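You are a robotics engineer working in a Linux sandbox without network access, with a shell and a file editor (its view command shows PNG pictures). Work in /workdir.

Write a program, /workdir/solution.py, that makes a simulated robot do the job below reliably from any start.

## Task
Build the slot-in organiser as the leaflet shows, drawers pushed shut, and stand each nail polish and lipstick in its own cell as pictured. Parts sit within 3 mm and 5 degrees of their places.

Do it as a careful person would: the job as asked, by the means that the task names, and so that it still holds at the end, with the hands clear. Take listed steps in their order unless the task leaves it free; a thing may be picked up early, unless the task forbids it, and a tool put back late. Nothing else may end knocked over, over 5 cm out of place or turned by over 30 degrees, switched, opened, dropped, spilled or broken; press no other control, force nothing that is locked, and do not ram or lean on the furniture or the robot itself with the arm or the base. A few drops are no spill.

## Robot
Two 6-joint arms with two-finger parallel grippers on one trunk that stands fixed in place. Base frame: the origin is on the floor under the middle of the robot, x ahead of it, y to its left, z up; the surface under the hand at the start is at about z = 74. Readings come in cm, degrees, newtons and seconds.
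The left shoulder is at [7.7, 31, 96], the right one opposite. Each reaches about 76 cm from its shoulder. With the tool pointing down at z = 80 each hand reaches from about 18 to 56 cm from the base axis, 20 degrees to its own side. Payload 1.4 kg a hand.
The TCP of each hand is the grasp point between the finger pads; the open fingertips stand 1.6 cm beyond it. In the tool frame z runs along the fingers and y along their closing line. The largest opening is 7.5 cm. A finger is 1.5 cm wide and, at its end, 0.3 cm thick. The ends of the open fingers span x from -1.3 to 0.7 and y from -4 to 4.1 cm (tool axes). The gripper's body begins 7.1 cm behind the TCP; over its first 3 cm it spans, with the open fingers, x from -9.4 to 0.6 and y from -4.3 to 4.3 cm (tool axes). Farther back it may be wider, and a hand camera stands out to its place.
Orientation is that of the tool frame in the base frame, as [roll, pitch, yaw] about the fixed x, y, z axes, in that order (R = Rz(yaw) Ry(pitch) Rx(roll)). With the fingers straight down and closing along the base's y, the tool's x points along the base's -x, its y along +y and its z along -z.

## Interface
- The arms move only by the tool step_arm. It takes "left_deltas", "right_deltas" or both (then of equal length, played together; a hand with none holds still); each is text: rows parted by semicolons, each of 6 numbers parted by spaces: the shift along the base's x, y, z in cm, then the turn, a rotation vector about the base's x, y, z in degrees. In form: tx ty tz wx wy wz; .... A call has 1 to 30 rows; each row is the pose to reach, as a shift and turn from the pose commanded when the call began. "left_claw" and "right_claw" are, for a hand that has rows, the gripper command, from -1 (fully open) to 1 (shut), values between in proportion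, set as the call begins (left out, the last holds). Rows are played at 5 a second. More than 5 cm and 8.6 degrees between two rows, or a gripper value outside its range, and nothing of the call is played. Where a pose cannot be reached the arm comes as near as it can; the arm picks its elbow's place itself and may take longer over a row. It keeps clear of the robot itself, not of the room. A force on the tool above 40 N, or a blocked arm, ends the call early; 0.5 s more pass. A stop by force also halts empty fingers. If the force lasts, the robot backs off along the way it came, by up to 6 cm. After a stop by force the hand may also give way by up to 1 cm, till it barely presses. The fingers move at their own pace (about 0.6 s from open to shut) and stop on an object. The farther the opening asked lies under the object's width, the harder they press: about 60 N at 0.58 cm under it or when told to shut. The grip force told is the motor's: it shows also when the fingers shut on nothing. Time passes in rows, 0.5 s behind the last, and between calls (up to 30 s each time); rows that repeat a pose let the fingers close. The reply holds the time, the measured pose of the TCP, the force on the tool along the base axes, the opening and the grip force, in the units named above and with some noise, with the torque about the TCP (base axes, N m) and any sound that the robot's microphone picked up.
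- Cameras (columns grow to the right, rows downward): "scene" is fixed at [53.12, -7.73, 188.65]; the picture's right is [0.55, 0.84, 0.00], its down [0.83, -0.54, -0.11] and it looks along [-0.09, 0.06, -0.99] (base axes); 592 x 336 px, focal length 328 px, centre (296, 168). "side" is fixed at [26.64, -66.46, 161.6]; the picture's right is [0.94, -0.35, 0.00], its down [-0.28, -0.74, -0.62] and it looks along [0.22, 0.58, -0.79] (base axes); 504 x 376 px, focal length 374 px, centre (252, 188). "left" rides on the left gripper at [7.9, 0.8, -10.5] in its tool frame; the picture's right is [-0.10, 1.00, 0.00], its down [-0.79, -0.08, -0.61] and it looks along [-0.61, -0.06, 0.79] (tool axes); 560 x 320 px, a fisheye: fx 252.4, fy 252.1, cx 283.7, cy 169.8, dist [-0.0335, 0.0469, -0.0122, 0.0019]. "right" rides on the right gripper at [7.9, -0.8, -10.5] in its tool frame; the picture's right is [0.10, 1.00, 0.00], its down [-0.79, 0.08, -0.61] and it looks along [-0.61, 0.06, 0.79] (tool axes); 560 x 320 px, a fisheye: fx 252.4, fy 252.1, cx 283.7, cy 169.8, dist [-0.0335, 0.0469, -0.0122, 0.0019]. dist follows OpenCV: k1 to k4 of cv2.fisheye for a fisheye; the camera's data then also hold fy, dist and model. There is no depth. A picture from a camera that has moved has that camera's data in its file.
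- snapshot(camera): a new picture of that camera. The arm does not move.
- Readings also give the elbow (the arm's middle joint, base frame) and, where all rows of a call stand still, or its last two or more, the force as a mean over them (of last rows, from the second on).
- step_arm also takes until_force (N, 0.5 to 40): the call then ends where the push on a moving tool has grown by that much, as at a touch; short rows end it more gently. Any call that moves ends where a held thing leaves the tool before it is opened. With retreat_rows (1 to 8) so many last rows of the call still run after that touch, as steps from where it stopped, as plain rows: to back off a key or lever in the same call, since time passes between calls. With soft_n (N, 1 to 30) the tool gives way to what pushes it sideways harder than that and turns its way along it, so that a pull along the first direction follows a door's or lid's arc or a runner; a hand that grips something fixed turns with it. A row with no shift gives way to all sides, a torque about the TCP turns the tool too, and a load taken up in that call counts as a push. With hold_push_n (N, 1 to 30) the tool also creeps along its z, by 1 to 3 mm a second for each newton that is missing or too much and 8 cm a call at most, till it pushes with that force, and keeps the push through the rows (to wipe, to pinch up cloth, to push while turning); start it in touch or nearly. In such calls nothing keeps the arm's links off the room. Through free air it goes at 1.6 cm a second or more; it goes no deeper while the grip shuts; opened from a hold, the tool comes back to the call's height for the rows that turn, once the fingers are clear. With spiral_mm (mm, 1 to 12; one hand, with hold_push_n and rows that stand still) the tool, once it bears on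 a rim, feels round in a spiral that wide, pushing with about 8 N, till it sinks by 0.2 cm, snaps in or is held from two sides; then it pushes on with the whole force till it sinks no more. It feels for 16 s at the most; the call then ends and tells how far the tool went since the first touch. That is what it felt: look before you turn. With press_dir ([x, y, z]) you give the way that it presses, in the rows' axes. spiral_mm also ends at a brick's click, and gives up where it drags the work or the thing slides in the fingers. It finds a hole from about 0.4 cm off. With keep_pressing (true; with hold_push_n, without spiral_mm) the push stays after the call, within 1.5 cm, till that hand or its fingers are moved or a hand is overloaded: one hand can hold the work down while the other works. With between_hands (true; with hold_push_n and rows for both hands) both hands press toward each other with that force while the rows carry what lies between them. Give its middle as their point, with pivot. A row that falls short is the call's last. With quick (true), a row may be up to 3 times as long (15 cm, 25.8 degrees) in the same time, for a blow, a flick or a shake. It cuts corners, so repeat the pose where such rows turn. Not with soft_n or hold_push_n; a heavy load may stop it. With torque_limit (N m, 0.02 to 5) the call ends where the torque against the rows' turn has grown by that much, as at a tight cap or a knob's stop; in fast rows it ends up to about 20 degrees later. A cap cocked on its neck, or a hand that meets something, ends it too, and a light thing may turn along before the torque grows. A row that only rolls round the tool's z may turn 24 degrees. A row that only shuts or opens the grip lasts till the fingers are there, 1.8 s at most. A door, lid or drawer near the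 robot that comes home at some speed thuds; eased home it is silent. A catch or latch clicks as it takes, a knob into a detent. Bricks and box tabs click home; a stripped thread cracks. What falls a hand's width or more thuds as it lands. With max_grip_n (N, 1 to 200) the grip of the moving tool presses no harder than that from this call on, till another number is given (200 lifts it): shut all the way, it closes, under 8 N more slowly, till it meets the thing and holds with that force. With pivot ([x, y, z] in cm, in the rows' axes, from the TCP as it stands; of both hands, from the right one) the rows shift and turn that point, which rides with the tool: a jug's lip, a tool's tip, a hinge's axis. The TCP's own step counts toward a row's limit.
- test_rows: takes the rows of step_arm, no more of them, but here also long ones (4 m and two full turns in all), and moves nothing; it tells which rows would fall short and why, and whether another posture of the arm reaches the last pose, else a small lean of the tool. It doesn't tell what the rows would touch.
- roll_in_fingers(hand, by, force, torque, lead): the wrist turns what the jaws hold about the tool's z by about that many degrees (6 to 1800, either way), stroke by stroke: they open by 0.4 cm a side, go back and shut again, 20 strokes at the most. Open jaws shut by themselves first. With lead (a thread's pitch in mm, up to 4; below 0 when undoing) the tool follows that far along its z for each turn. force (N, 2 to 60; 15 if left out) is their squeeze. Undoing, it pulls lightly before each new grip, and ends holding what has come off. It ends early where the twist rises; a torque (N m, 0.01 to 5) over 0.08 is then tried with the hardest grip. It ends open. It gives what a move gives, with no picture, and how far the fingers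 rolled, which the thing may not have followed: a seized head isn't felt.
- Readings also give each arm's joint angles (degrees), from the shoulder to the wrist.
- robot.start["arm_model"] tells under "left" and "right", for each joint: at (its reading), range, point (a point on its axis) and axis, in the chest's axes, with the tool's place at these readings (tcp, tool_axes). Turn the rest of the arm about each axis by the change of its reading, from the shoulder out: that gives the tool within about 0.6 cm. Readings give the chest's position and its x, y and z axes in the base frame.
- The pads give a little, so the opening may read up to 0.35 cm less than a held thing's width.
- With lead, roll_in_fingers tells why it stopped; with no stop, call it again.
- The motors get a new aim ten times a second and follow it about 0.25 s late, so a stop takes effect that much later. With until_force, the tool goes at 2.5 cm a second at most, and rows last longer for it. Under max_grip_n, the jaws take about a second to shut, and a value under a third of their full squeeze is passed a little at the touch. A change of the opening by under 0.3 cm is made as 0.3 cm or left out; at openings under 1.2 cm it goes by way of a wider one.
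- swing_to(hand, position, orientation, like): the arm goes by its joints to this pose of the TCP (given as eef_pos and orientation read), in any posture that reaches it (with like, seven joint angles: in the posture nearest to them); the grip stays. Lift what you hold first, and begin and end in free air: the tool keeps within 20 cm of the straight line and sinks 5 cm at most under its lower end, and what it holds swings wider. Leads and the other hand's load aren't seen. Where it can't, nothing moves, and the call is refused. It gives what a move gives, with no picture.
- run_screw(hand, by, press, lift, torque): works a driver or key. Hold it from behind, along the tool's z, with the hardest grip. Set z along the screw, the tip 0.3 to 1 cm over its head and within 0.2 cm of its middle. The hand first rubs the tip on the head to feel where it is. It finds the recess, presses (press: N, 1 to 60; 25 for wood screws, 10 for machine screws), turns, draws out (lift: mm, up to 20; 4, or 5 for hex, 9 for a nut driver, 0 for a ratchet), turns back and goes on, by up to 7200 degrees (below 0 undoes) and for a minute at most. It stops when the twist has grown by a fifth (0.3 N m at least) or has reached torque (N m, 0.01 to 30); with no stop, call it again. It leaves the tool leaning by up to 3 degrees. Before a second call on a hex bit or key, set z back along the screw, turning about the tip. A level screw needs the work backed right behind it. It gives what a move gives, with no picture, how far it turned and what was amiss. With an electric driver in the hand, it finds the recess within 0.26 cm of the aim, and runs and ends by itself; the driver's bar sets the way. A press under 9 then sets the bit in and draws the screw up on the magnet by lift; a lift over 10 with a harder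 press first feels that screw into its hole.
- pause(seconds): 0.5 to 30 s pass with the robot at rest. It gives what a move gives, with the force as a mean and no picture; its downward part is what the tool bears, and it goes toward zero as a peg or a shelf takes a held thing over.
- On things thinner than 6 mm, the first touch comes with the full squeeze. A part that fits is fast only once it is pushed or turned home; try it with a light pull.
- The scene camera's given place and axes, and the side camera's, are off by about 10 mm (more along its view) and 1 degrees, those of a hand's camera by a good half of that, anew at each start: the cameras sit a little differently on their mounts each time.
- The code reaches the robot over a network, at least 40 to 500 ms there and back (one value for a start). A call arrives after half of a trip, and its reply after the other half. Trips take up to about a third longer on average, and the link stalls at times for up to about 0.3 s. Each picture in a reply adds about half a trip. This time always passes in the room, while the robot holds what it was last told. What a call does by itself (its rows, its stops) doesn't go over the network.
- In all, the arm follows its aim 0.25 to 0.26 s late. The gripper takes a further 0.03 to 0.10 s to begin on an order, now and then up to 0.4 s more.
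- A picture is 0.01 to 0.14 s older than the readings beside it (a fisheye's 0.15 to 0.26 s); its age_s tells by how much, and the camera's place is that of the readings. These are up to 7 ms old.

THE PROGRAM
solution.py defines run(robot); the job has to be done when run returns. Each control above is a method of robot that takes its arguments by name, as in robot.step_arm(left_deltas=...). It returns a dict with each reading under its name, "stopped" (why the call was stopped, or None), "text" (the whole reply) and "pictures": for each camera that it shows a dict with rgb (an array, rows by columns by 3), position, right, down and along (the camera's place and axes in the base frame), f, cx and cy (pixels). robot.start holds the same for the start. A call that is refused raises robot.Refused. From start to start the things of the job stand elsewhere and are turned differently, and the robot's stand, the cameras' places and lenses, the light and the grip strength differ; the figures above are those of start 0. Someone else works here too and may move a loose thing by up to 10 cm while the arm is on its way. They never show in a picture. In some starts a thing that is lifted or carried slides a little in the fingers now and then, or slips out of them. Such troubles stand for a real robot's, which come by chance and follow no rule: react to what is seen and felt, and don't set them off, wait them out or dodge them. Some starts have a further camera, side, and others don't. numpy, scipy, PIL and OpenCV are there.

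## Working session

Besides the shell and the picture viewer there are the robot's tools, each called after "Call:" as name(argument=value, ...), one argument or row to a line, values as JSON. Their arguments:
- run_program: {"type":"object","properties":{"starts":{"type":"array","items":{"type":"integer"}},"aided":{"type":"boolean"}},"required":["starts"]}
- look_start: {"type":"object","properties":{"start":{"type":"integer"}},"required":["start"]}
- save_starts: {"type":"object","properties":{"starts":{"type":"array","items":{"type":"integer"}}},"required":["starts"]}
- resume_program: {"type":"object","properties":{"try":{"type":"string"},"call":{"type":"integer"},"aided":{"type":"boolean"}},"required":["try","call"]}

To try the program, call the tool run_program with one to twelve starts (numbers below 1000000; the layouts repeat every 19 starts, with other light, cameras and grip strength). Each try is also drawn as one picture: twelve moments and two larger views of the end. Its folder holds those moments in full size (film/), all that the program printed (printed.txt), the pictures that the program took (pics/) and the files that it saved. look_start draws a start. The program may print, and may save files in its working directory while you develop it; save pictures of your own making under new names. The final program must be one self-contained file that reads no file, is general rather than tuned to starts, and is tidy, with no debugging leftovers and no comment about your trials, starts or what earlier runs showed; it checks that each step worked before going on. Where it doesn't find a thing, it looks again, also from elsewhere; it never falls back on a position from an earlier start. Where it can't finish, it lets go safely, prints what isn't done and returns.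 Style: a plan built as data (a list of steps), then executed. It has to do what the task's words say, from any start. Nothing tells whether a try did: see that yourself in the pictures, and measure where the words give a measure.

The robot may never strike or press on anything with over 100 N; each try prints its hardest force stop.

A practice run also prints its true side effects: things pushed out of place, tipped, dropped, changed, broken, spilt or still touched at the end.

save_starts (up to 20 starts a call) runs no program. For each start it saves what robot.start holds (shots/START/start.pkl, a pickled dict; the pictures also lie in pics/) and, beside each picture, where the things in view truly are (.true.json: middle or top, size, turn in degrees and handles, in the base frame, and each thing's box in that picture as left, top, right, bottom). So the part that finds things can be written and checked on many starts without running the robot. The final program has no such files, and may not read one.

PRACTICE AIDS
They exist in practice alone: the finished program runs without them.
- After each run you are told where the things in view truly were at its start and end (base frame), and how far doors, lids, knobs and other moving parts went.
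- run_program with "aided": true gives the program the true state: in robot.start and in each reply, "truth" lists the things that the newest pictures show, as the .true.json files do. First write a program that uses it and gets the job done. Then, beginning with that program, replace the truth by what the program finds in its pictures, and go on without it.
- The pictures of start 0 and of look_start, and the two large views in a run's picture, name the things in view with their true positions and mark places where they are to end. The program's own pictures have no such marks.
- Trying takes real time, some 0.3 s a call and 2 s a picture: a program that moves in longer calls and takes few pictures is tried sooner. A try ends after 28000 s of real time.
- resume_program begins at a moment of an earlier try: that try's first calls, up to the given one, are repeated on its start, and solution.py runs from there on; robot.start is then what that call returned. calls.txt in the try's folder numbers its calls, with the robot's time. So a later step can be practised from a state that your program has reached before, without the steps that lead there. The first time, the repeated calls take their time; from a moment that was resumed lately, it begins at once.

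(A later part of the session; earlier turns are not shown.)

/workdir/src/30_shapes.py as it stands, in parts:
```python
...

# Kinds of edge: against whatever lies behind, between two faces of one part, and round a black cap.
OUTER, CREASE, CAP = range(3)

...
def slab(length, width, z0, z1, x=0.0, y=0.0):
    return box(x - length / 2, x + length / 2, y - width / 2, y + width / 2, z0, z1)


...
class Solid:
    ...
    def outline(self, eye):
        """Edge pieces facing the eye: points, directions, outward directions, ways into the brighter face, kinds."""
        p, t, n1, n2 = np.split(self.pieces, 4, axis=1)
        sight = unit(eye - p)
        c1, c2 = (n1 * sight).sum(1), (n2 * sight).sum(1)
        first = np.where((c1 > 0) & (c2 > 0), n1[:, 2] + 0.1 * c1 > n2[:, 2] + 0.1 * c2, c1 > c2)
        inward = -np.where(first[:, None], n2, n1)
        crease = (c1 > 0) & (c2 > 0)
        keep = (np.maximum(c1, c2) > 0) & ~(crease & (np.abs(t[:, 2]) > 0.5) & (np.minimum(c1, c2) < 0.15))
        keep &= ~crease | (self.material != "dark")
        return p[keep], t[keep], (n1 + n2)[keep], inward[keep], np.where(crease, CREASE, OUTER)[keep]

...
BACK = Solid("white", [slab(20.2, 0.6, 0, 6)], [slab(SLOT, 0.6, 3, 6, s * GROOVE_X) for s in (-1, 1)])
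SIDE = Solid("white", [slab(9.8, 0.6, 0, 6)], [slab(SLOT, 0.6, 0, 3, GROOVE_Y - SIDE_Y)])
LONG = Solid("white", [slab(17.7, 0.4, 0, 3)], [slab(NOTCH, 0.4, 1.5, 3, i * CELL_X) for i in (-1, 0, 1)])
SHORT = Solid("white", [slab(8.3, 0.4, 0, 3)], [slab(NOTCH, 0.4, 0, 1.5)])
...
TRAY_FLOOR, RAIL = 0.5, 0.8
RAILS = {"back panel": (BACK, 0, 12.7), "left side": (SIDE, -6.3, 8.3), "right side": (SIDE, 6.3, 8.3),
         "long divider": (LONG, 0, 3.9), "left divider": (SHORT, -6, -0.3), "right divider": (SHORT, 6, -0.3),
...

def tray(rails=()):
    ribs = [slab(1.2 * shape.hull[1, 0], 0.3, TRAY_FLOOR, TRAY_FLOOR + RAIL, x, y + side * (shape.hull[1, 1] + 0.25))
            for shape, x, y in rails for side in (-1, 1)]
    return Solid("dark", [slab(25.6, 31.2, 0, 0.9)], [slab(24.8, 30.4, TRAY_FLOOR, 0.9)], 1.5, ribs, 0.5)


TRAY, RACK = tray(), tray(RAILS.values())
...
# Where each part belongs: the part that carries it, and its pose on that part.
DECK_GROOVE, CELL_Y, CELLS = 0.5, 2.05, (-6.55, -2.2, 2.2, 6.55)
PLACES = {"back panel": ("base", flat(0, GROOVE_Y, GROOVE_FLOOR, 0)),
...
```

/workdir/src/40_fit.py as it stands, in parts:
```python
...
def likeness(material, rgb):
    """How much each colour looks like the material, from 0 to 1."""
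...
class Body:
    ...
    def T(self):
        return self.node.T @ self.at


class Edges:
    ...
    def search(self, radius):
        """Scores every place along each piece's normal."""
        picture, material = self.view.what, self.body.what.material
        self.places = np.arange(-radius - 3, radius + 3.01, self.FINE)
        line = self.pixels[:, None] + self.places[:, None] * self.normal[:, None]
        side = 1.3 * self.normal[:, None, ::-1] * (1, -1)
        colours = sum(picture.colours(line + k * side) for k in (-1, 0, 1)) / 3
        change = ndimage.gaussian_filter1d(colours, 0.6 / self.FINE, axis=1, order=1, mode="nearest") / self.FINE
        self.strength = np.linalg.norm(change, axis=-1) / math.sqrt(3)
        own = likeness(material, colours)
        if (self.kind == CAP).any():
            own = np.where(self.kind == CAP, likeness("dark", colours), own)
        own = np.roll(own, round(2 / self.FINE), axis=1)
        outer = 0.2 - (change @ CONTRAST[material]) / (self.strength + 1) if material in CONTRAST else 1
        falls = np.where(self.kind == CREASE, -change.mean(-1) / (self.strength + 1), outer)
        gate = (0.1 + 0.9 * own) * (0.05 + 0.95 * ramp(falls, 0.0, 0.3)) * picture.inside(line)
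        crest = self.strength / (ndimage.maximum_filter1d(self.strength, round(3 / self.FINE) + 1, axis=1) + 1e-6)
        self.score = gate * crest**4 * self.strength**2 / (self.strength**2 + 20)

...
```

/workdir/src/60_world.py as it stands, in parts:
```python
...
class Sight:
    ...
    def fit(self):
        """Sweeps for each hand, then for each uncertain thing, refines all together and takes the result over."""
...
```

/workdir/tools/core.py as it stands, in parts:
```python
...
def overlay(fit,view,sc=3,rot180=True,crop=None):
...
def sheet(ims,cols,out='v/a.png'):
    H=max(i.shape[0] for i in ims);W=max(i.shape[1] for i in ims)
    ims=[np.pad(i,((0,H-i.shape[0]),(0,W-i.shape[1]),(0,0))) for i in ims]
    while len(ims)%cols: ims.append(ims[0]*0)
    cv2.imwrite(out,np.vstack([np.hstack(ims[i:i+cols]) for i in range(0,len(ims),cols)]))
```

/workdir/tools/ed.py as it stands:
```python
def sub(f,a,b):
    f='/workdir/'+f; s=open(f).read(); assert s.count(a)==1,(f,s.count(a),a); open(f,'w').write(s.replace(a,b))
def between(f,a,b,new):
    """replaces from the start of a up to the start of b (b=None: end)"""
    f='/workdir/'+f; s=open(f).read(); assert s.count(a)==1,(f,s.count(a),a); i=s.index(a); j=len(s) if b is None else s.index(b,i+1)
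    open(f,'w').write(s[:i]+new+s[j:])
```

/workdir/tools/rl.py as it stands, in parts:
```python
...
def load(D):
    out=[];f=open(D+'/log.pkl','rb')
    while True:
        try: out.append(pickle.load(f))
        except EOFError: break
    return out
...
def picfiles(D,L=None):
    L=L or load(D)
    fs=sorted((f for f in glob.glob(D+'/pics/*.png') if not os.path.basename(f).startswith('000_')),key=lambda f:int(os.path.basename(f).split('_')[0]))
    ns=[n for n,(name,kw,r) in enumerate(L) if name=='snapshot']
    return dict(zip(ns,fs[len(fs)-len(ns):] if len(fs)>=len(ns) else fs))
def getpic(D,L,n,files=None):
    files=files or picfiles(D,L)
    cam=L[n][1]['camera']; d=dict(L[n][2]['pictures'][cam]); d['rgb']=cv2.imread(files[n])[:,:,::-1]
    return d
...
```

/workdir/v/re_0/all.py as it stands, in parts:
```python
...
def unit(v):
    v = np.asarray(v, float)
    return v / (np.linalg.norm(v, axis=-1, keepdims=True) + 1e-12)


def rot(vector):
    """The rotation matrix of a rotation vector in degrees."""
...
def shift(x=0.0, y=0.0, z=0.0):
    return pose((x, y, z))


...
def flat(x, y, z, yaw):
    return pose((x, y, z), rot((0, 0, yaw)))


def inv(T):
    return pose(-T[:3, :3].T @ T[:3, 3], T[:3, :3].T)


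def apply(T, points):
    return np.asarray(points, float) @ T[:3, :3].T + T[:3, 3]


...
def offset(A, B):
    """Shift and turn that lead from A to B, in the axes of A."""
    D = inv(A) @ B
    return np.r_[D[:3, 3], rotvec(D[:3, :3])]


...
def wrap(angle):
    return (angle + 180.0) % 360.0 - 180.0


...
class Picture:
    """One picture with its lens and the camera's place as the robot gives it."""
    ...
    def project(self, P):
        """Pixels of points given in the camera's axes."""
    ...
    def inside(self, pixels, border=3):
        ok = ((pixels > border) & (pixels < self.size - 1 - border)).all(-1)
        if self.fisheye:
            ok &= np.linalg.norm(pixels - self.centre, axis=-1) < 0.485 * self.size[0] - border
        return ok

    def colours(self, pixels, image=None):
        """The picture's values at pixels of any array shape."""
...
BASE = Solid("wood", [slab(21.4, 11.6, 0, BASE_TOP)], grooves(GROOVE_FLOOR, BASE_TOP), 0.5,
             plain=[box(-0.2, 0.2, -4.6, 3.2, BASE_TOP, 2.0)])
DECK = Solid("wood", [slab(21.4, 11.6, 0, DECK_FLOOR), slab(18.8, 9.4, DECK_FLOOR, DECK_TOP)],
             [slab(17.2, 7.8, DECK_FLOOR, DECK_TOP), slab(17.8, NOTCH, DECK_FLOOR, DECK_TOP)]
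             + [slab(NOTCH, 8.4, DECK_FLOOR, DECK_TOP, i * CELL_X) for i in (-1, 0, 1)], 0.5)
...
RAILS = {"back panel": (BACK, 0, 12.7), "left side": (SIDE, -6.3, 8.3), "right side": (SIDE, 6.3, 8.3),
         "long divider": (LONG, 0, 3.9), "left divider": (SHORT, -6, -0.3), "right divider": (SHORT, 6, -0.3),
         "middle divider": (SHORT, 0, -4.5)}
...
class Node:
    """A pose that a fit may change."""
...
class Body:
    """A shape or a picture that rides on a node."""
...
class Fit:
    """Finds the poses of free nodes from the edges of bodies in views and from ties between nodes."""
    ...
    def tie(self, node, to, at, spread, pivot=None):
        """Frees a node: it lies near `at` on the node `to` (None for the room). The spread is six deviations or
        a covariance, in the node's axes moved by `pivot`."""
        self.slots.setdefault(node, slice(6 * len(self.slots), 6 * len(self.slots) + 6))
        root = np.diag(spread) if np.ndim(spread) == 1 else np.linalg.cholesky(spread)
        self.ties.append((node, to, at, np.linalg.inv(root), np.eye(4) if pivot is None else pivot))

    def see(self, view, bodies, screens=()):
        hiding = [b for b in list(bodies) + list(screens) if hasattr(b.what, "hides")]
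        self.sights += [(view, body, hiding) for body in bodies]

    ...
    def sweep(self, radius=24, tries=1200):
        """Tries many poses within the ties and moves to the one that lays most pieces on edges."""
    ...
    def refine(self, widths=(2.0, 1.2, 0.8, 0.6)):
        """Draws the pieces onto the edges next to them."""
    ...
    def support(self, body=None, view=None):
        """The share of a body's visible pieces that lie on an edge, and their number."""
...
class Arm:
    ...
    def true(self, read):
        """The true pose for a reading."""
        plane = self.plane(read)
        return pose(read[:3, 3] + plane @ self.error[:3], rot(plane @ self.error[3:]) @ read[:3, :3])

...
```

View /workdir/v/a.png

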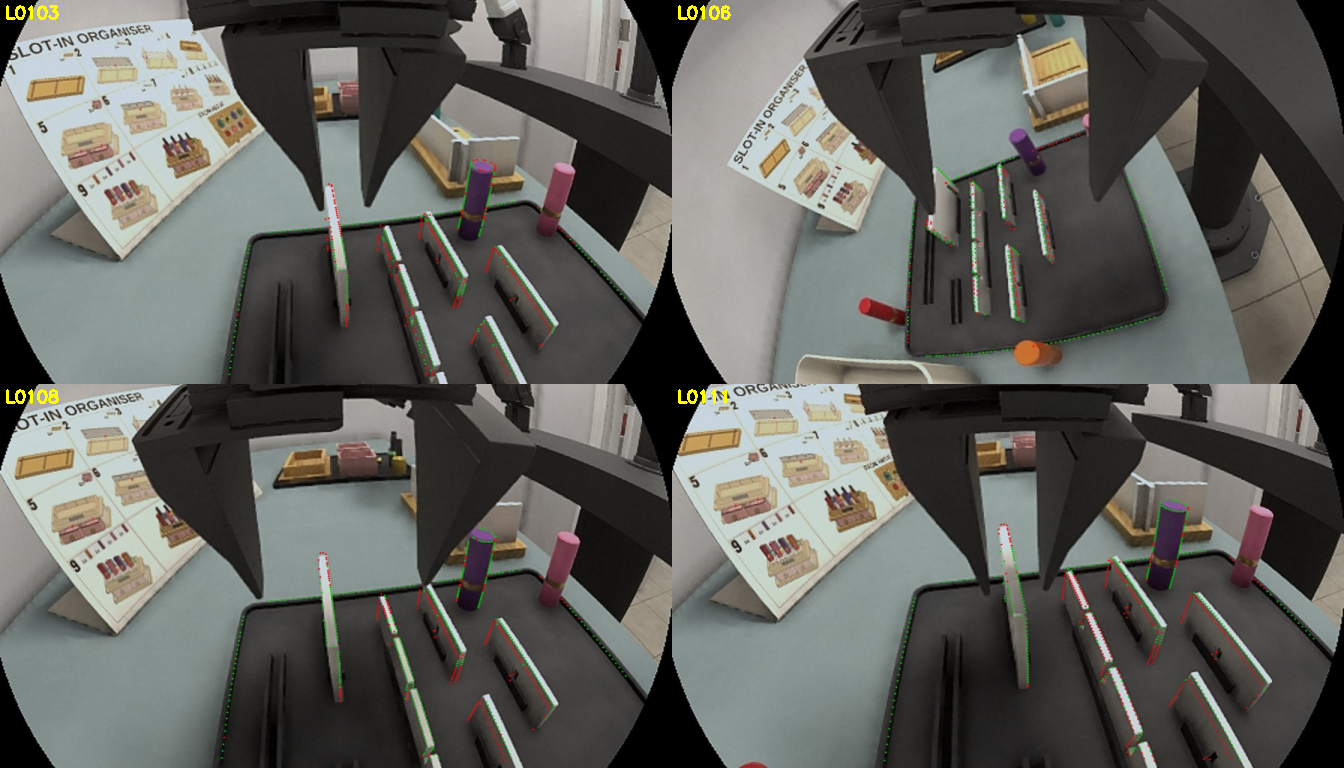

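```bash
cd /workdir && python3 -c "
import cv2,numpy as np
a=[cv2.resize(cv2.imread('runs/019_start3/L%04d.jpg'%n)[200:640,420:1000],None,fx=1.25,fy=1.25,interpolation=cv2.INTER_CUBIC) for n in (103,111)]
cv2.imwrite('v/a.png',np.hstack(a))"; python3 - <<'E'
import sys; sys.path.insert(0,'/workdir/tools')
from core import *
L=load('/workdir/runs/019_start3')
t=L[0][2]['truth']; t=t['things'] if isinstance(t,dict) else t
for x in t: print({k:v for k,v in x.items() if k in('name','centre','yaw','tilt','size')})
E
```

```text
{'name': 'organiser base', 'centre': [50.3, -9.8, 75.0], 'size': [21.4, 11.6, 2.0], 'yaw': -174.0, 'tilt': 0}
{'name': 'back panel', 'centre': [58.7, 21.5, 77.5], 'size': [20.2, 0.6, 6.0], 'yaw': -90.0, 'tilt': 0}
{'name': 'side panel', 'centre': [54.3, 27.8, 77.5], 'size': [9.8, 0.6, 6.0], 'yaw': -90.0, 'tilt': 0}
{'name': 'side panel', 'centre': [54.3, 15.2, 77.5], 'size': [9.8, 0.6, 6.0], 'yaw': -90.0, 'tilt': 0}
{'name': 'small drawer', 'centre': [43.4, -37.1, 76.7], 'size': [8.2, 9.8, 4.4], 'yaw': -94.0, 'tilt': 0}
{'name': 'small drawer', 'centre': [42.6, -49.1, 76.7], 'size': [8.2, 9.8, 4.4], 'yaw': -94.0, 'tilt': 0}
{'name': 'top deck', 'centre': [55.7, -43.9, 76.2], 'size': [21.4, 11.6, 3.4], 'yaw': -94.0, 'tilt': 0}
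{'name': 'long divider', 'centre': [49.9, 21.5, 76.0], 'size': [17.7, 0.4, 3.0], 'yaw': -90.0, 'tilt': 0}
{'name': 'short divider', 'centre': [45.7, 27.5, 76.0], 'size': [8.3, 0.4, 3.0], 'yaw': -90.0, 'tilt': 0}
{'name': 'short divider', 'centre': [45.7, 15.5, 76.0], 'size': [8.3, 0.4, 3.0], 'yaw': -90.0, 'tilt': 0}
{'name': 'short divider', 'centre': [41.5, 21.5, 76.0], 'size': [8.3, 0.4, 3.0], 'yaw': -90.0, 'tilt': 0}
{'name': 'teal nail polish', 'centre': [29.1, -27.4, 78.0], 'size': [3.1, 3.0, 8.0], 'yaw': 18.0, 'tilt': 0}
{'name': 'yellow nail polish', 'centre': [35.0, -33.8, 78.5], 'size': [3.1, 3.0, 8.0], 'yaw': -94.0, 'tilt': 0}
{'name': 'blue nail polish', 'centre': [32.4, -47.1, 78.5], 'size': [3.1, 3.0, 8.0], 'yaw': 71.0, 'tilt': 0}
{'name': 'green nail polish', 'centre': [34.6, -39.6, 78.5], 'size': [3.1, 3.0, 8.0], 'yaw': -94.0, 'tilt': 0}
{'name': 'red lipstick', 'centre': [63.9, 29.0, 77.7], 'size': [2.2, 2.2, 7.4], 'yaw': 162.0, 'tilt': 0}
```

View /workdir/v/a.png

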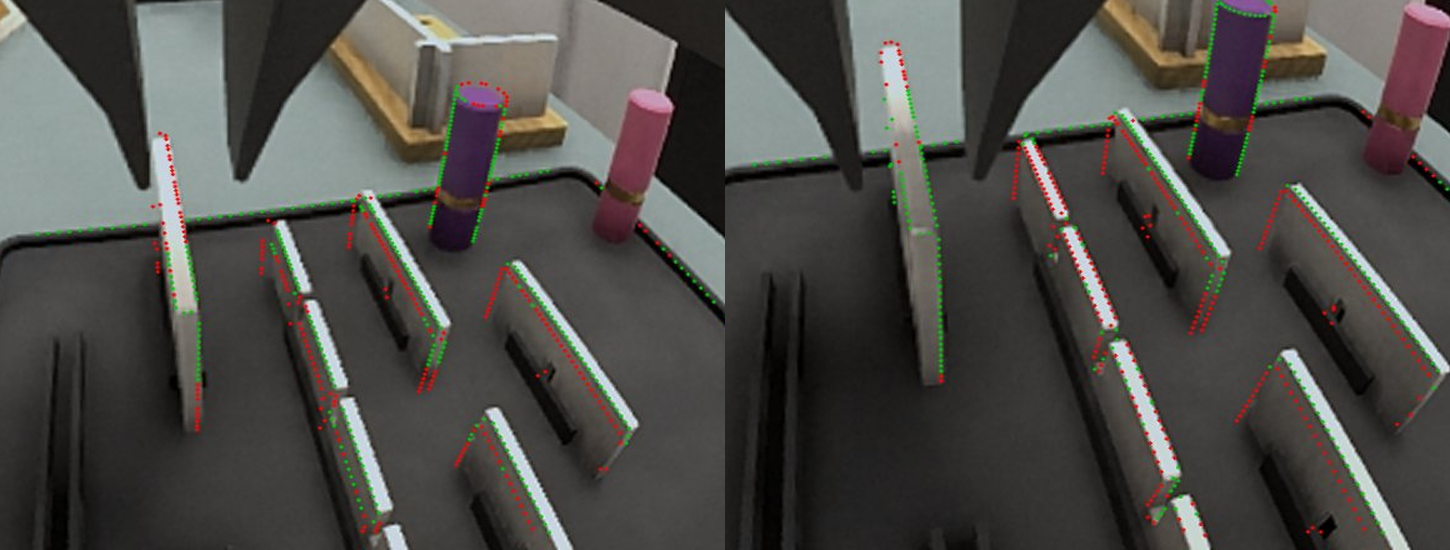

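```bash
cd /workdir && ls shots | tr '\n' ' '; ls shots/3 shots/3/pics; cat tools/rl.py; cat > /tmp/tray.py <<'E'
import sys; sys.path.insert(0,'/workdir/tools')
from core import *
import json
from scipy.optimize import minimize
for s in range(19):
    st=pickle.load(open('/workdir/shots/%d/start.pkl'%s,'rb'))
    tr=json.load(open(glob.glob('/workdir/shots/%d/pics/*scene*.true.json'%s)[0])); tr=tr['things'] if isinstance(tr,dict) else tr
    by=lambda n:[t for t in tr if n in t['name']]
    if not by('back') or not by('long'): print(s,'no truth'); continue
    b,l=by('back')[0],by('long')[0]
    d=unit(np.array(b['centre'][:2])-l['centre'][:2]); yaw=b['yaw'] if rot((0,0,b['yaw']))[:2,1]@d>0 else b['yaw']+180
    R=flat(*b['centre'][:2],74,yaw)@shift(y=-12.7)
    pic=Picture(st['pictures']['scene']); cam=Node(pic.T); room=Node(np.eye(4)); fit=Fit()
    fit.tie(cam,None,pic.T,[1,1,1.2,1,1,1])
    bodies=[Body(sh,room,R@shift(x,y,0.5)) for sh,x,y in RAILS.values()]
    for n,sh in(('base',BASE),('deck',DECK)):
        for t in by(n): bodies.append(Body(sh,room,flat(*t['centre'][:2],t['centre'][2]-t['size'][2]/2,t['yaw'])))
    fit.see(Body(pic,cam),bodies); fit.sweep(24).sweep(8).refine()
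    # profiles across the four tray sides
    out=[]
    for ax,sg,half in((0,-1,12.8),(0,1,12.8),(1,-1,15.6),(1,1,15.6)):
        u=np.arange(-3,3,0.05); v=np.linspace(-10,10,41)
        P=np.zeros((len(u),len(v),3)); P[...,ax]=sg*(half+u[:,None]); P[...,1-ax]=v; P[...,2]=0.6
        c=np.median(pic.colours(pic.project(apply(inv(cam.T)@R,P))).mean(-1),1); g=ndimage.gaussian_filter1d(c,3,order=1,mode='nearest')
        out.append(sg*(half+u[np.argmax(g)]))
    print(s,'sup %.2f'%fit.support()[0],np.round(out,2),'size %.1f %.1f'%(out[1]-out[0],out[3]-out[2]),'yaw',round(wrap(yaw)))
E
python3 /tmp/tray.py
```

```text
0 1 10 11 12 13 14 15 16 17 18 2 3 4 5 6 7 8 9 shots/3:
pics
start.pkl

shots/3/pics:
000_left.json
000_left.png
000_left.true.json
000_right.json
000_right.png
000_right.true.json
000_scene.json
000_scene.png
000_scene.true.json
000_side.json
000_side.png
000_side.true.json
import pickle,cv2,json,numpy as np
def load(D):
    out=[];f=open(D+'/log.pkl','rb')
    while True:
        try: out.append(pickle.load(f))
        except EOFError: break
    return out
def picdata(D,n,cam):
    d=json.load(open(f'{D}/pics/{n:03d}_{cam}.json')); d['rgb']=cv2.imread(f'{D}/pics/{n:03d}_{cam}.png')[:,:,::-1]
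    return d
def plot(series,out,W=1500,h=170):
    ims=[]
    cols=[(200,0,0),(0,0,220),(0,150,0),(0,140,200),(150,0,150)]
    for name,ys in series:
        im=np.full((h,W,3),255,np.uint8); lo=min(np.nanmin(y) for y in ys); hi=max(np.nanmax(y) for y in ys)+1e-9
        if lo<0<hi: cv2.line(im,(0,int(h-8-(0-lo)/(hi-lo)*(h-16))),(W,int(h-8-(0-lo)/(hi-lo)*(h-16))),(200,200,200))
        for y,c in zip(ys,cols):
            pts=np.c_[np.linspace(60,W-10,len(y)),h-8-(np.array(y)-lo)/(hi-lo)*(h-16)].astype(np.int32)
            cv2.polylines(im,[pts],False,c,1,cv2.LINE_AA)
            for p in pts: cv2.circle(im,tuple(int(x) for x in p),2,c,-1)
        cv2.putText(im,'%.2f'%hi,(2,14),0,.45,(0,0,0));cv2.putText(im,'%.2f'%lo,(2,h-4),0,.45,(0,0,0));cv2.putText(im,name,(2,h//2),0,.5,(0,0,0)); im[-1]=0
        ims.append(im)
    cv2.imwrite(out,np.vstack(ims))
import glob,os
def picfiles(D,L=None):
    L=L or load(D)
    fs=sorted((f for f in glob.glob(D+'/pics/*.png') if not os.path.basename(f).startswith('000_')),key=lambda f:int(os.path.basename(f).split('_')[0]))
    ns=[n for n,(name,kw,r) in enumerate(L) if name=='snapshot']
    return dict(zip(ns,fs[len(fs)-len(ns):] if len(fs)>=len(ns) else fs))
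def getpic(D,L,n,files=None):
    files=files or picfiles(D,L)
    cam=L[n][1]['camera']; d=dict(L[n][2]['pictures'][cam]); d['rgb']=cv2.imread(files[n])[:,:,::-1]
    return d
def reading(L,n):
    while 'time_s' not in L[n][2]: n-=1
    return L[n][2]
0 sup 0.97 [-12.95  13.1  -15.4   12.85] size 26.0 28.2 yaw -90
1 sup 0.95 [-13.05  13.1  -15.65  16.5 ] size 26.1 32.1 yaw -90
2 sup 0.90 [-13.    13.1  -15.6   16.45] size 26.1 32.0 yaw -92
3 sup 0.93 [-13.15  13.1  -15.5   13.1 ] size 26.2 28.6 yaw -90
4 sup 0.88 [-13.1   13.15 -15.7   16.5 ] size 26.2 32.2 yaw -90
5 sup 0.85 [-13.05  13.2  -15.6   14.1 ] size 26.2 29.7 yaw -90
6 sup 0.87 [-13.05  13.2  -15.65  16.45] size 26.2 32.1 yaw -90
7 sup 0.90 [-13.2   12.95 -15.7   15.2 ] size 26.1 30.9 yaw -91
8 sup 0.80 [-13.05  13.1  -15.75  17.05] size 26.1 32.8 yaw -92
9 sup 0.88 [-13.15  13.1  -15.6   14.25] size 26.2 29.8 yaw -90
10 sup 0.91 [-13.1   13.1  -15.65  14.6 ] size 26.2 30.2 yaw -90
11 sup 0.77 [-12.85  13.25 -15.55  14.55] size 26.1 30.1 yaw -90
12 sup 0.91 [-12.9  13.3 -15.6  16.5] size 26.2 32.1 yaw -91
13 sup 0.88 [-12.95  13.   -15.65  14.65] size 25.9 30.3 yaw -90
14 sup 0.84 [-13.    13.1  -15.65  16.5 ] size 26.1 32.1 yaw -90
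15 sup 0.83 [-12.95  13.05 -15.7   14.5 ] size 26.0 30.2 yaw -90
16 sup 0.89 [-13.05  13.1  -15.5   16.5 ] size 26.1 32.0 yaw -90
17 sup 0.91 [-13.15  13.1  -15.6   14.45] size 26.2 30.0 yaw -90
18 sup 0.91 [-13.1   13.1  -15.65  14.35] size 26.2 30.0 yaw -92
```

```bash
cd /workdir && python3 - <<'E'
import sys; sys.path.insert(0,'tools')
from ed import *
sub('src/30_shapes.py','''# Kinds of edge: against whatever lies behind, between two faces of one part, and round a black cap.
OUTER, CREASE, CAP = range(3)''','''# Kinds of edge: against whatever lies behind, round a face that is brighter than what adjoins it, round a black cap.
OUTER, BRIGHT, CAP = range(3)''')
sub('src/30_shapes.py','''        return p[keep], t[keep], (n1 + n2)[keep], inward[keep], np.where(crease, CREASE, OUTER)[keep]''',
'''        bright = crease | (self.material == "white") & (np.where(first, n1[:, 2], n2[:, 2]) > 0.5)
        return p[keep], t[keep], (n1 + n2)[keep], inward[keep], np.where(bright, BRIGHT, OUTER)[keep]''')
sub('src/40_fit.py','self.kind == CREASE','self.kind == BRIGHT')
sub('src/30_shapes.py','DECK_GROOVE, CELL_Y, CELLS = 0.5','DECK_GROOVE, CELL_Y, CELLS = 0.6')
E
cat > /tmp/tray2.py <<'E'
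import sys; sys.path.insert(0,'/workdir/tools')
from core import *
ims=[]
for run,ns in (('019_start3',(5,42,106,108)),('019_start0',(5,))):
    D='/workdir/runs/'+run; L=load(D); files=picfiles(D,L)
    for n in ns:
        if n not in files: print(n,'none'); continue
        pic=Picture(getpic(D,L,n,files)); tr=L[0][2]['truth']; tr=tr['things'] if isinstance(tr,dict) else tr
        by=lambda n:[t for t in tr if n in t['name']]
        b=by('back')[0]; R=flat(*b['centre'][:2],74,b['yaw'])@shift(y=-12.7)
        cam=Node(pic.T); room=Node(np.eye(4)); fit=Fit(); fit.tie(cam,None,pic.T,[1,1,1,2.5,2.5,2.5])
        bodies=[Body(sh,room,R@shift(x,y,0.5)) for k,(sh,x,y) in RAILS.items() if n<50 or k not in('back panel','left side')]
        view=Body(pic,cam); fit.see(view,bodies); fit.sweep(40,3000).sweep(10).refine()
        out=[]
        for ax,sg,half in((0,-1,12.8),(0,1,12.8),(1,-1,15.6),(1,1,15.6)):
            u=np.arange(-2,2,0.03); v=np.linspace(-10,10,41); o=[]
            for z in (0,0.9):
                P=np.zeros((len(u),len(v),3)); P[...,ax]=sg*(half+u[:,None]); P[...,1-ax]=v; P[...,2]=z
                px=pic.project(apply(inv(cam.T)@R,P)); ok=pic.inside(px).all(0)
                if ok.sum()<10: o.append(np.nan); continue
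                c=np.median(likeness('table',pic.colours(px))[:,ok]*0+pic.colours(px)[:,ok,1],1); g=ndimage.gaussian_filter1d(c,2,order=1,mode='nearest')
                o.append(sg*(half+u[np.argmax(g)]))
            out.append(o)
        print(run,n,'sup %.2f'%fit.support()[0],'eye',apply(inv(R),cam.T[:3,3]).round(0),np.round(out,2).tolist())
        ims.append(overlay(fit,view,2))
sheet(ims[:4],2)
E
python3 /tmp/tray2.py
```

```text
019_start3 5 sup 0.65 eye [ -8. -21.  31.] [[-13.26, -13.08], [13.74, 13.08], [-15.49, -15.64], [15.7, 14.62]]
019_start3 42 sup 0.80 eye [ 9.  9. 21.] [[-13.68, -12.72], [nan, nan], [-16.84, -15.76], [13.99, 13.78]]
019_start3 106 sup 0.79 eye [-17. -12.  32.] [[-13.05, -13.17], [14.07, 13.14], [-15.76, -15.64], [17.26, 16.36]]
019_start3 108 sup 0.73 eye [-10.   8.  19.] [[nan, nan], [14.31, 13.17], [-16.9, -15.7], [17.02, 16.6]]
019_start0 5 sup 0.62 eye [ -1. -18.  27.] [[-13.5, -13.11], [13.53, 13.05], [nan, nan], [15.91, 14.83]]
```

```bash
cd /workdir && python3 - <<'E'
import sys; sys.path.insert(0,'tools')
from ed import *
between('src/30_shapes.py','RAILS = {','\n\ndef tray','''RAILS = {"back panel": (BACK, 0, 12.25), "left side": (SIDE, -6.3, 7.85), "right side": (SIDE, 6.3, 7.85),
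         "long divider": (LONG, 0, 3.45), "left divider": (SHORT, -6, -0.75), "right divider": (SHORT, 6, -0.75),
         "middle divider": (SHORT, 0, -4.95)}
''')
sub('src/30_shapes.py','[slab(25.6, 31.2, 0, 0.9)], [slab(24.8, 30.4, TRAY_FLOOR, 0.9)]','[slab(26, 32, 0, 1)], [slab(25.2, 31.2, TRAY_FLOOR, 1)]')
E
cat > /tmp/tray3.py <<'E'
import sys; sys.path.insert(0,'/workdir/tools')
from core import *
ims=[]
for run,ns in (('019_start3',(5,42,103,106,108,111)),):
    D='/workdir/runs/'+run; L=load(D); files=picfiles(D,L)
    for n in ns:
        pic=Picture(getpic(D,L,n,files)); tr=L[0][2]['truth']; tr=tr['things'] if isinstance(tr,dict) else tr
        by=lambda n:[t for t in tr if n in t['name']]
        b=by('back')[0]; R=flat(*b['centre'][:2],74,b['yaw'])@shift(y=-12.25)
        cam=Node(pic.T); room=Node(np.eye(4)); fit=Fit(); fit.tie(cam,None,pic.T,[1,1,1,2.5,2.5,2.5])
        bodies=[Body(sh,room,R@shift(x,y,0.5)) for k,(sh,x,y) in RAILS.items() if n<50 or k not in('back panel','left side')]+[Body(RACK,room,R)]
        view=Body(pic,cam); fit.see(view,bodies); fit.sweep(40,2000).sweep(10).refine()
        print(run,n,' '.join('%.2f/%d'%fit.support(b) for b in bodies),offset(pic.T,cam.T))
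        ims.append(overlay(fit,view,2))
sheet([ims[0],ims[1],ims[3],ims[5]],2); cv2.imwrite('v/a.png',cv2.resize(cv2.imread('v/a.png'),None,fx=.75,fy=.75,interpolation=cv2.INTER_AREA))
E
python3 /tmp/tray3.py
```

```text
Traceback (most recent call last):
  File "/tmp/tray3.py", line 12, in <module>
    view=Body(pic,cam); fit.see(view,bodies); fit.sweep(40,2000).sweep(10).refine()
                                              ~~~~~~~~~^^^^^^^^^
  File "/workdir/src/40_fit.py", line 205, in sweep
    crowd = np.vstack([best, np.repeat(best, 30, 0) + jitter * blur * self.random.uniform(0.1, 0.7, (tries, 1))])
                             ~~~~~~~~~~~~~~~~~~~~~~~^~~~~~~~~~~~~~~~~~~~~~~~~~~~~~~~~~~~~~~~~~~~~~~~~~~~~~~~~~~
ValueError: operands could not be broadcast together with shapes (1980,6) (2000,6) 
```

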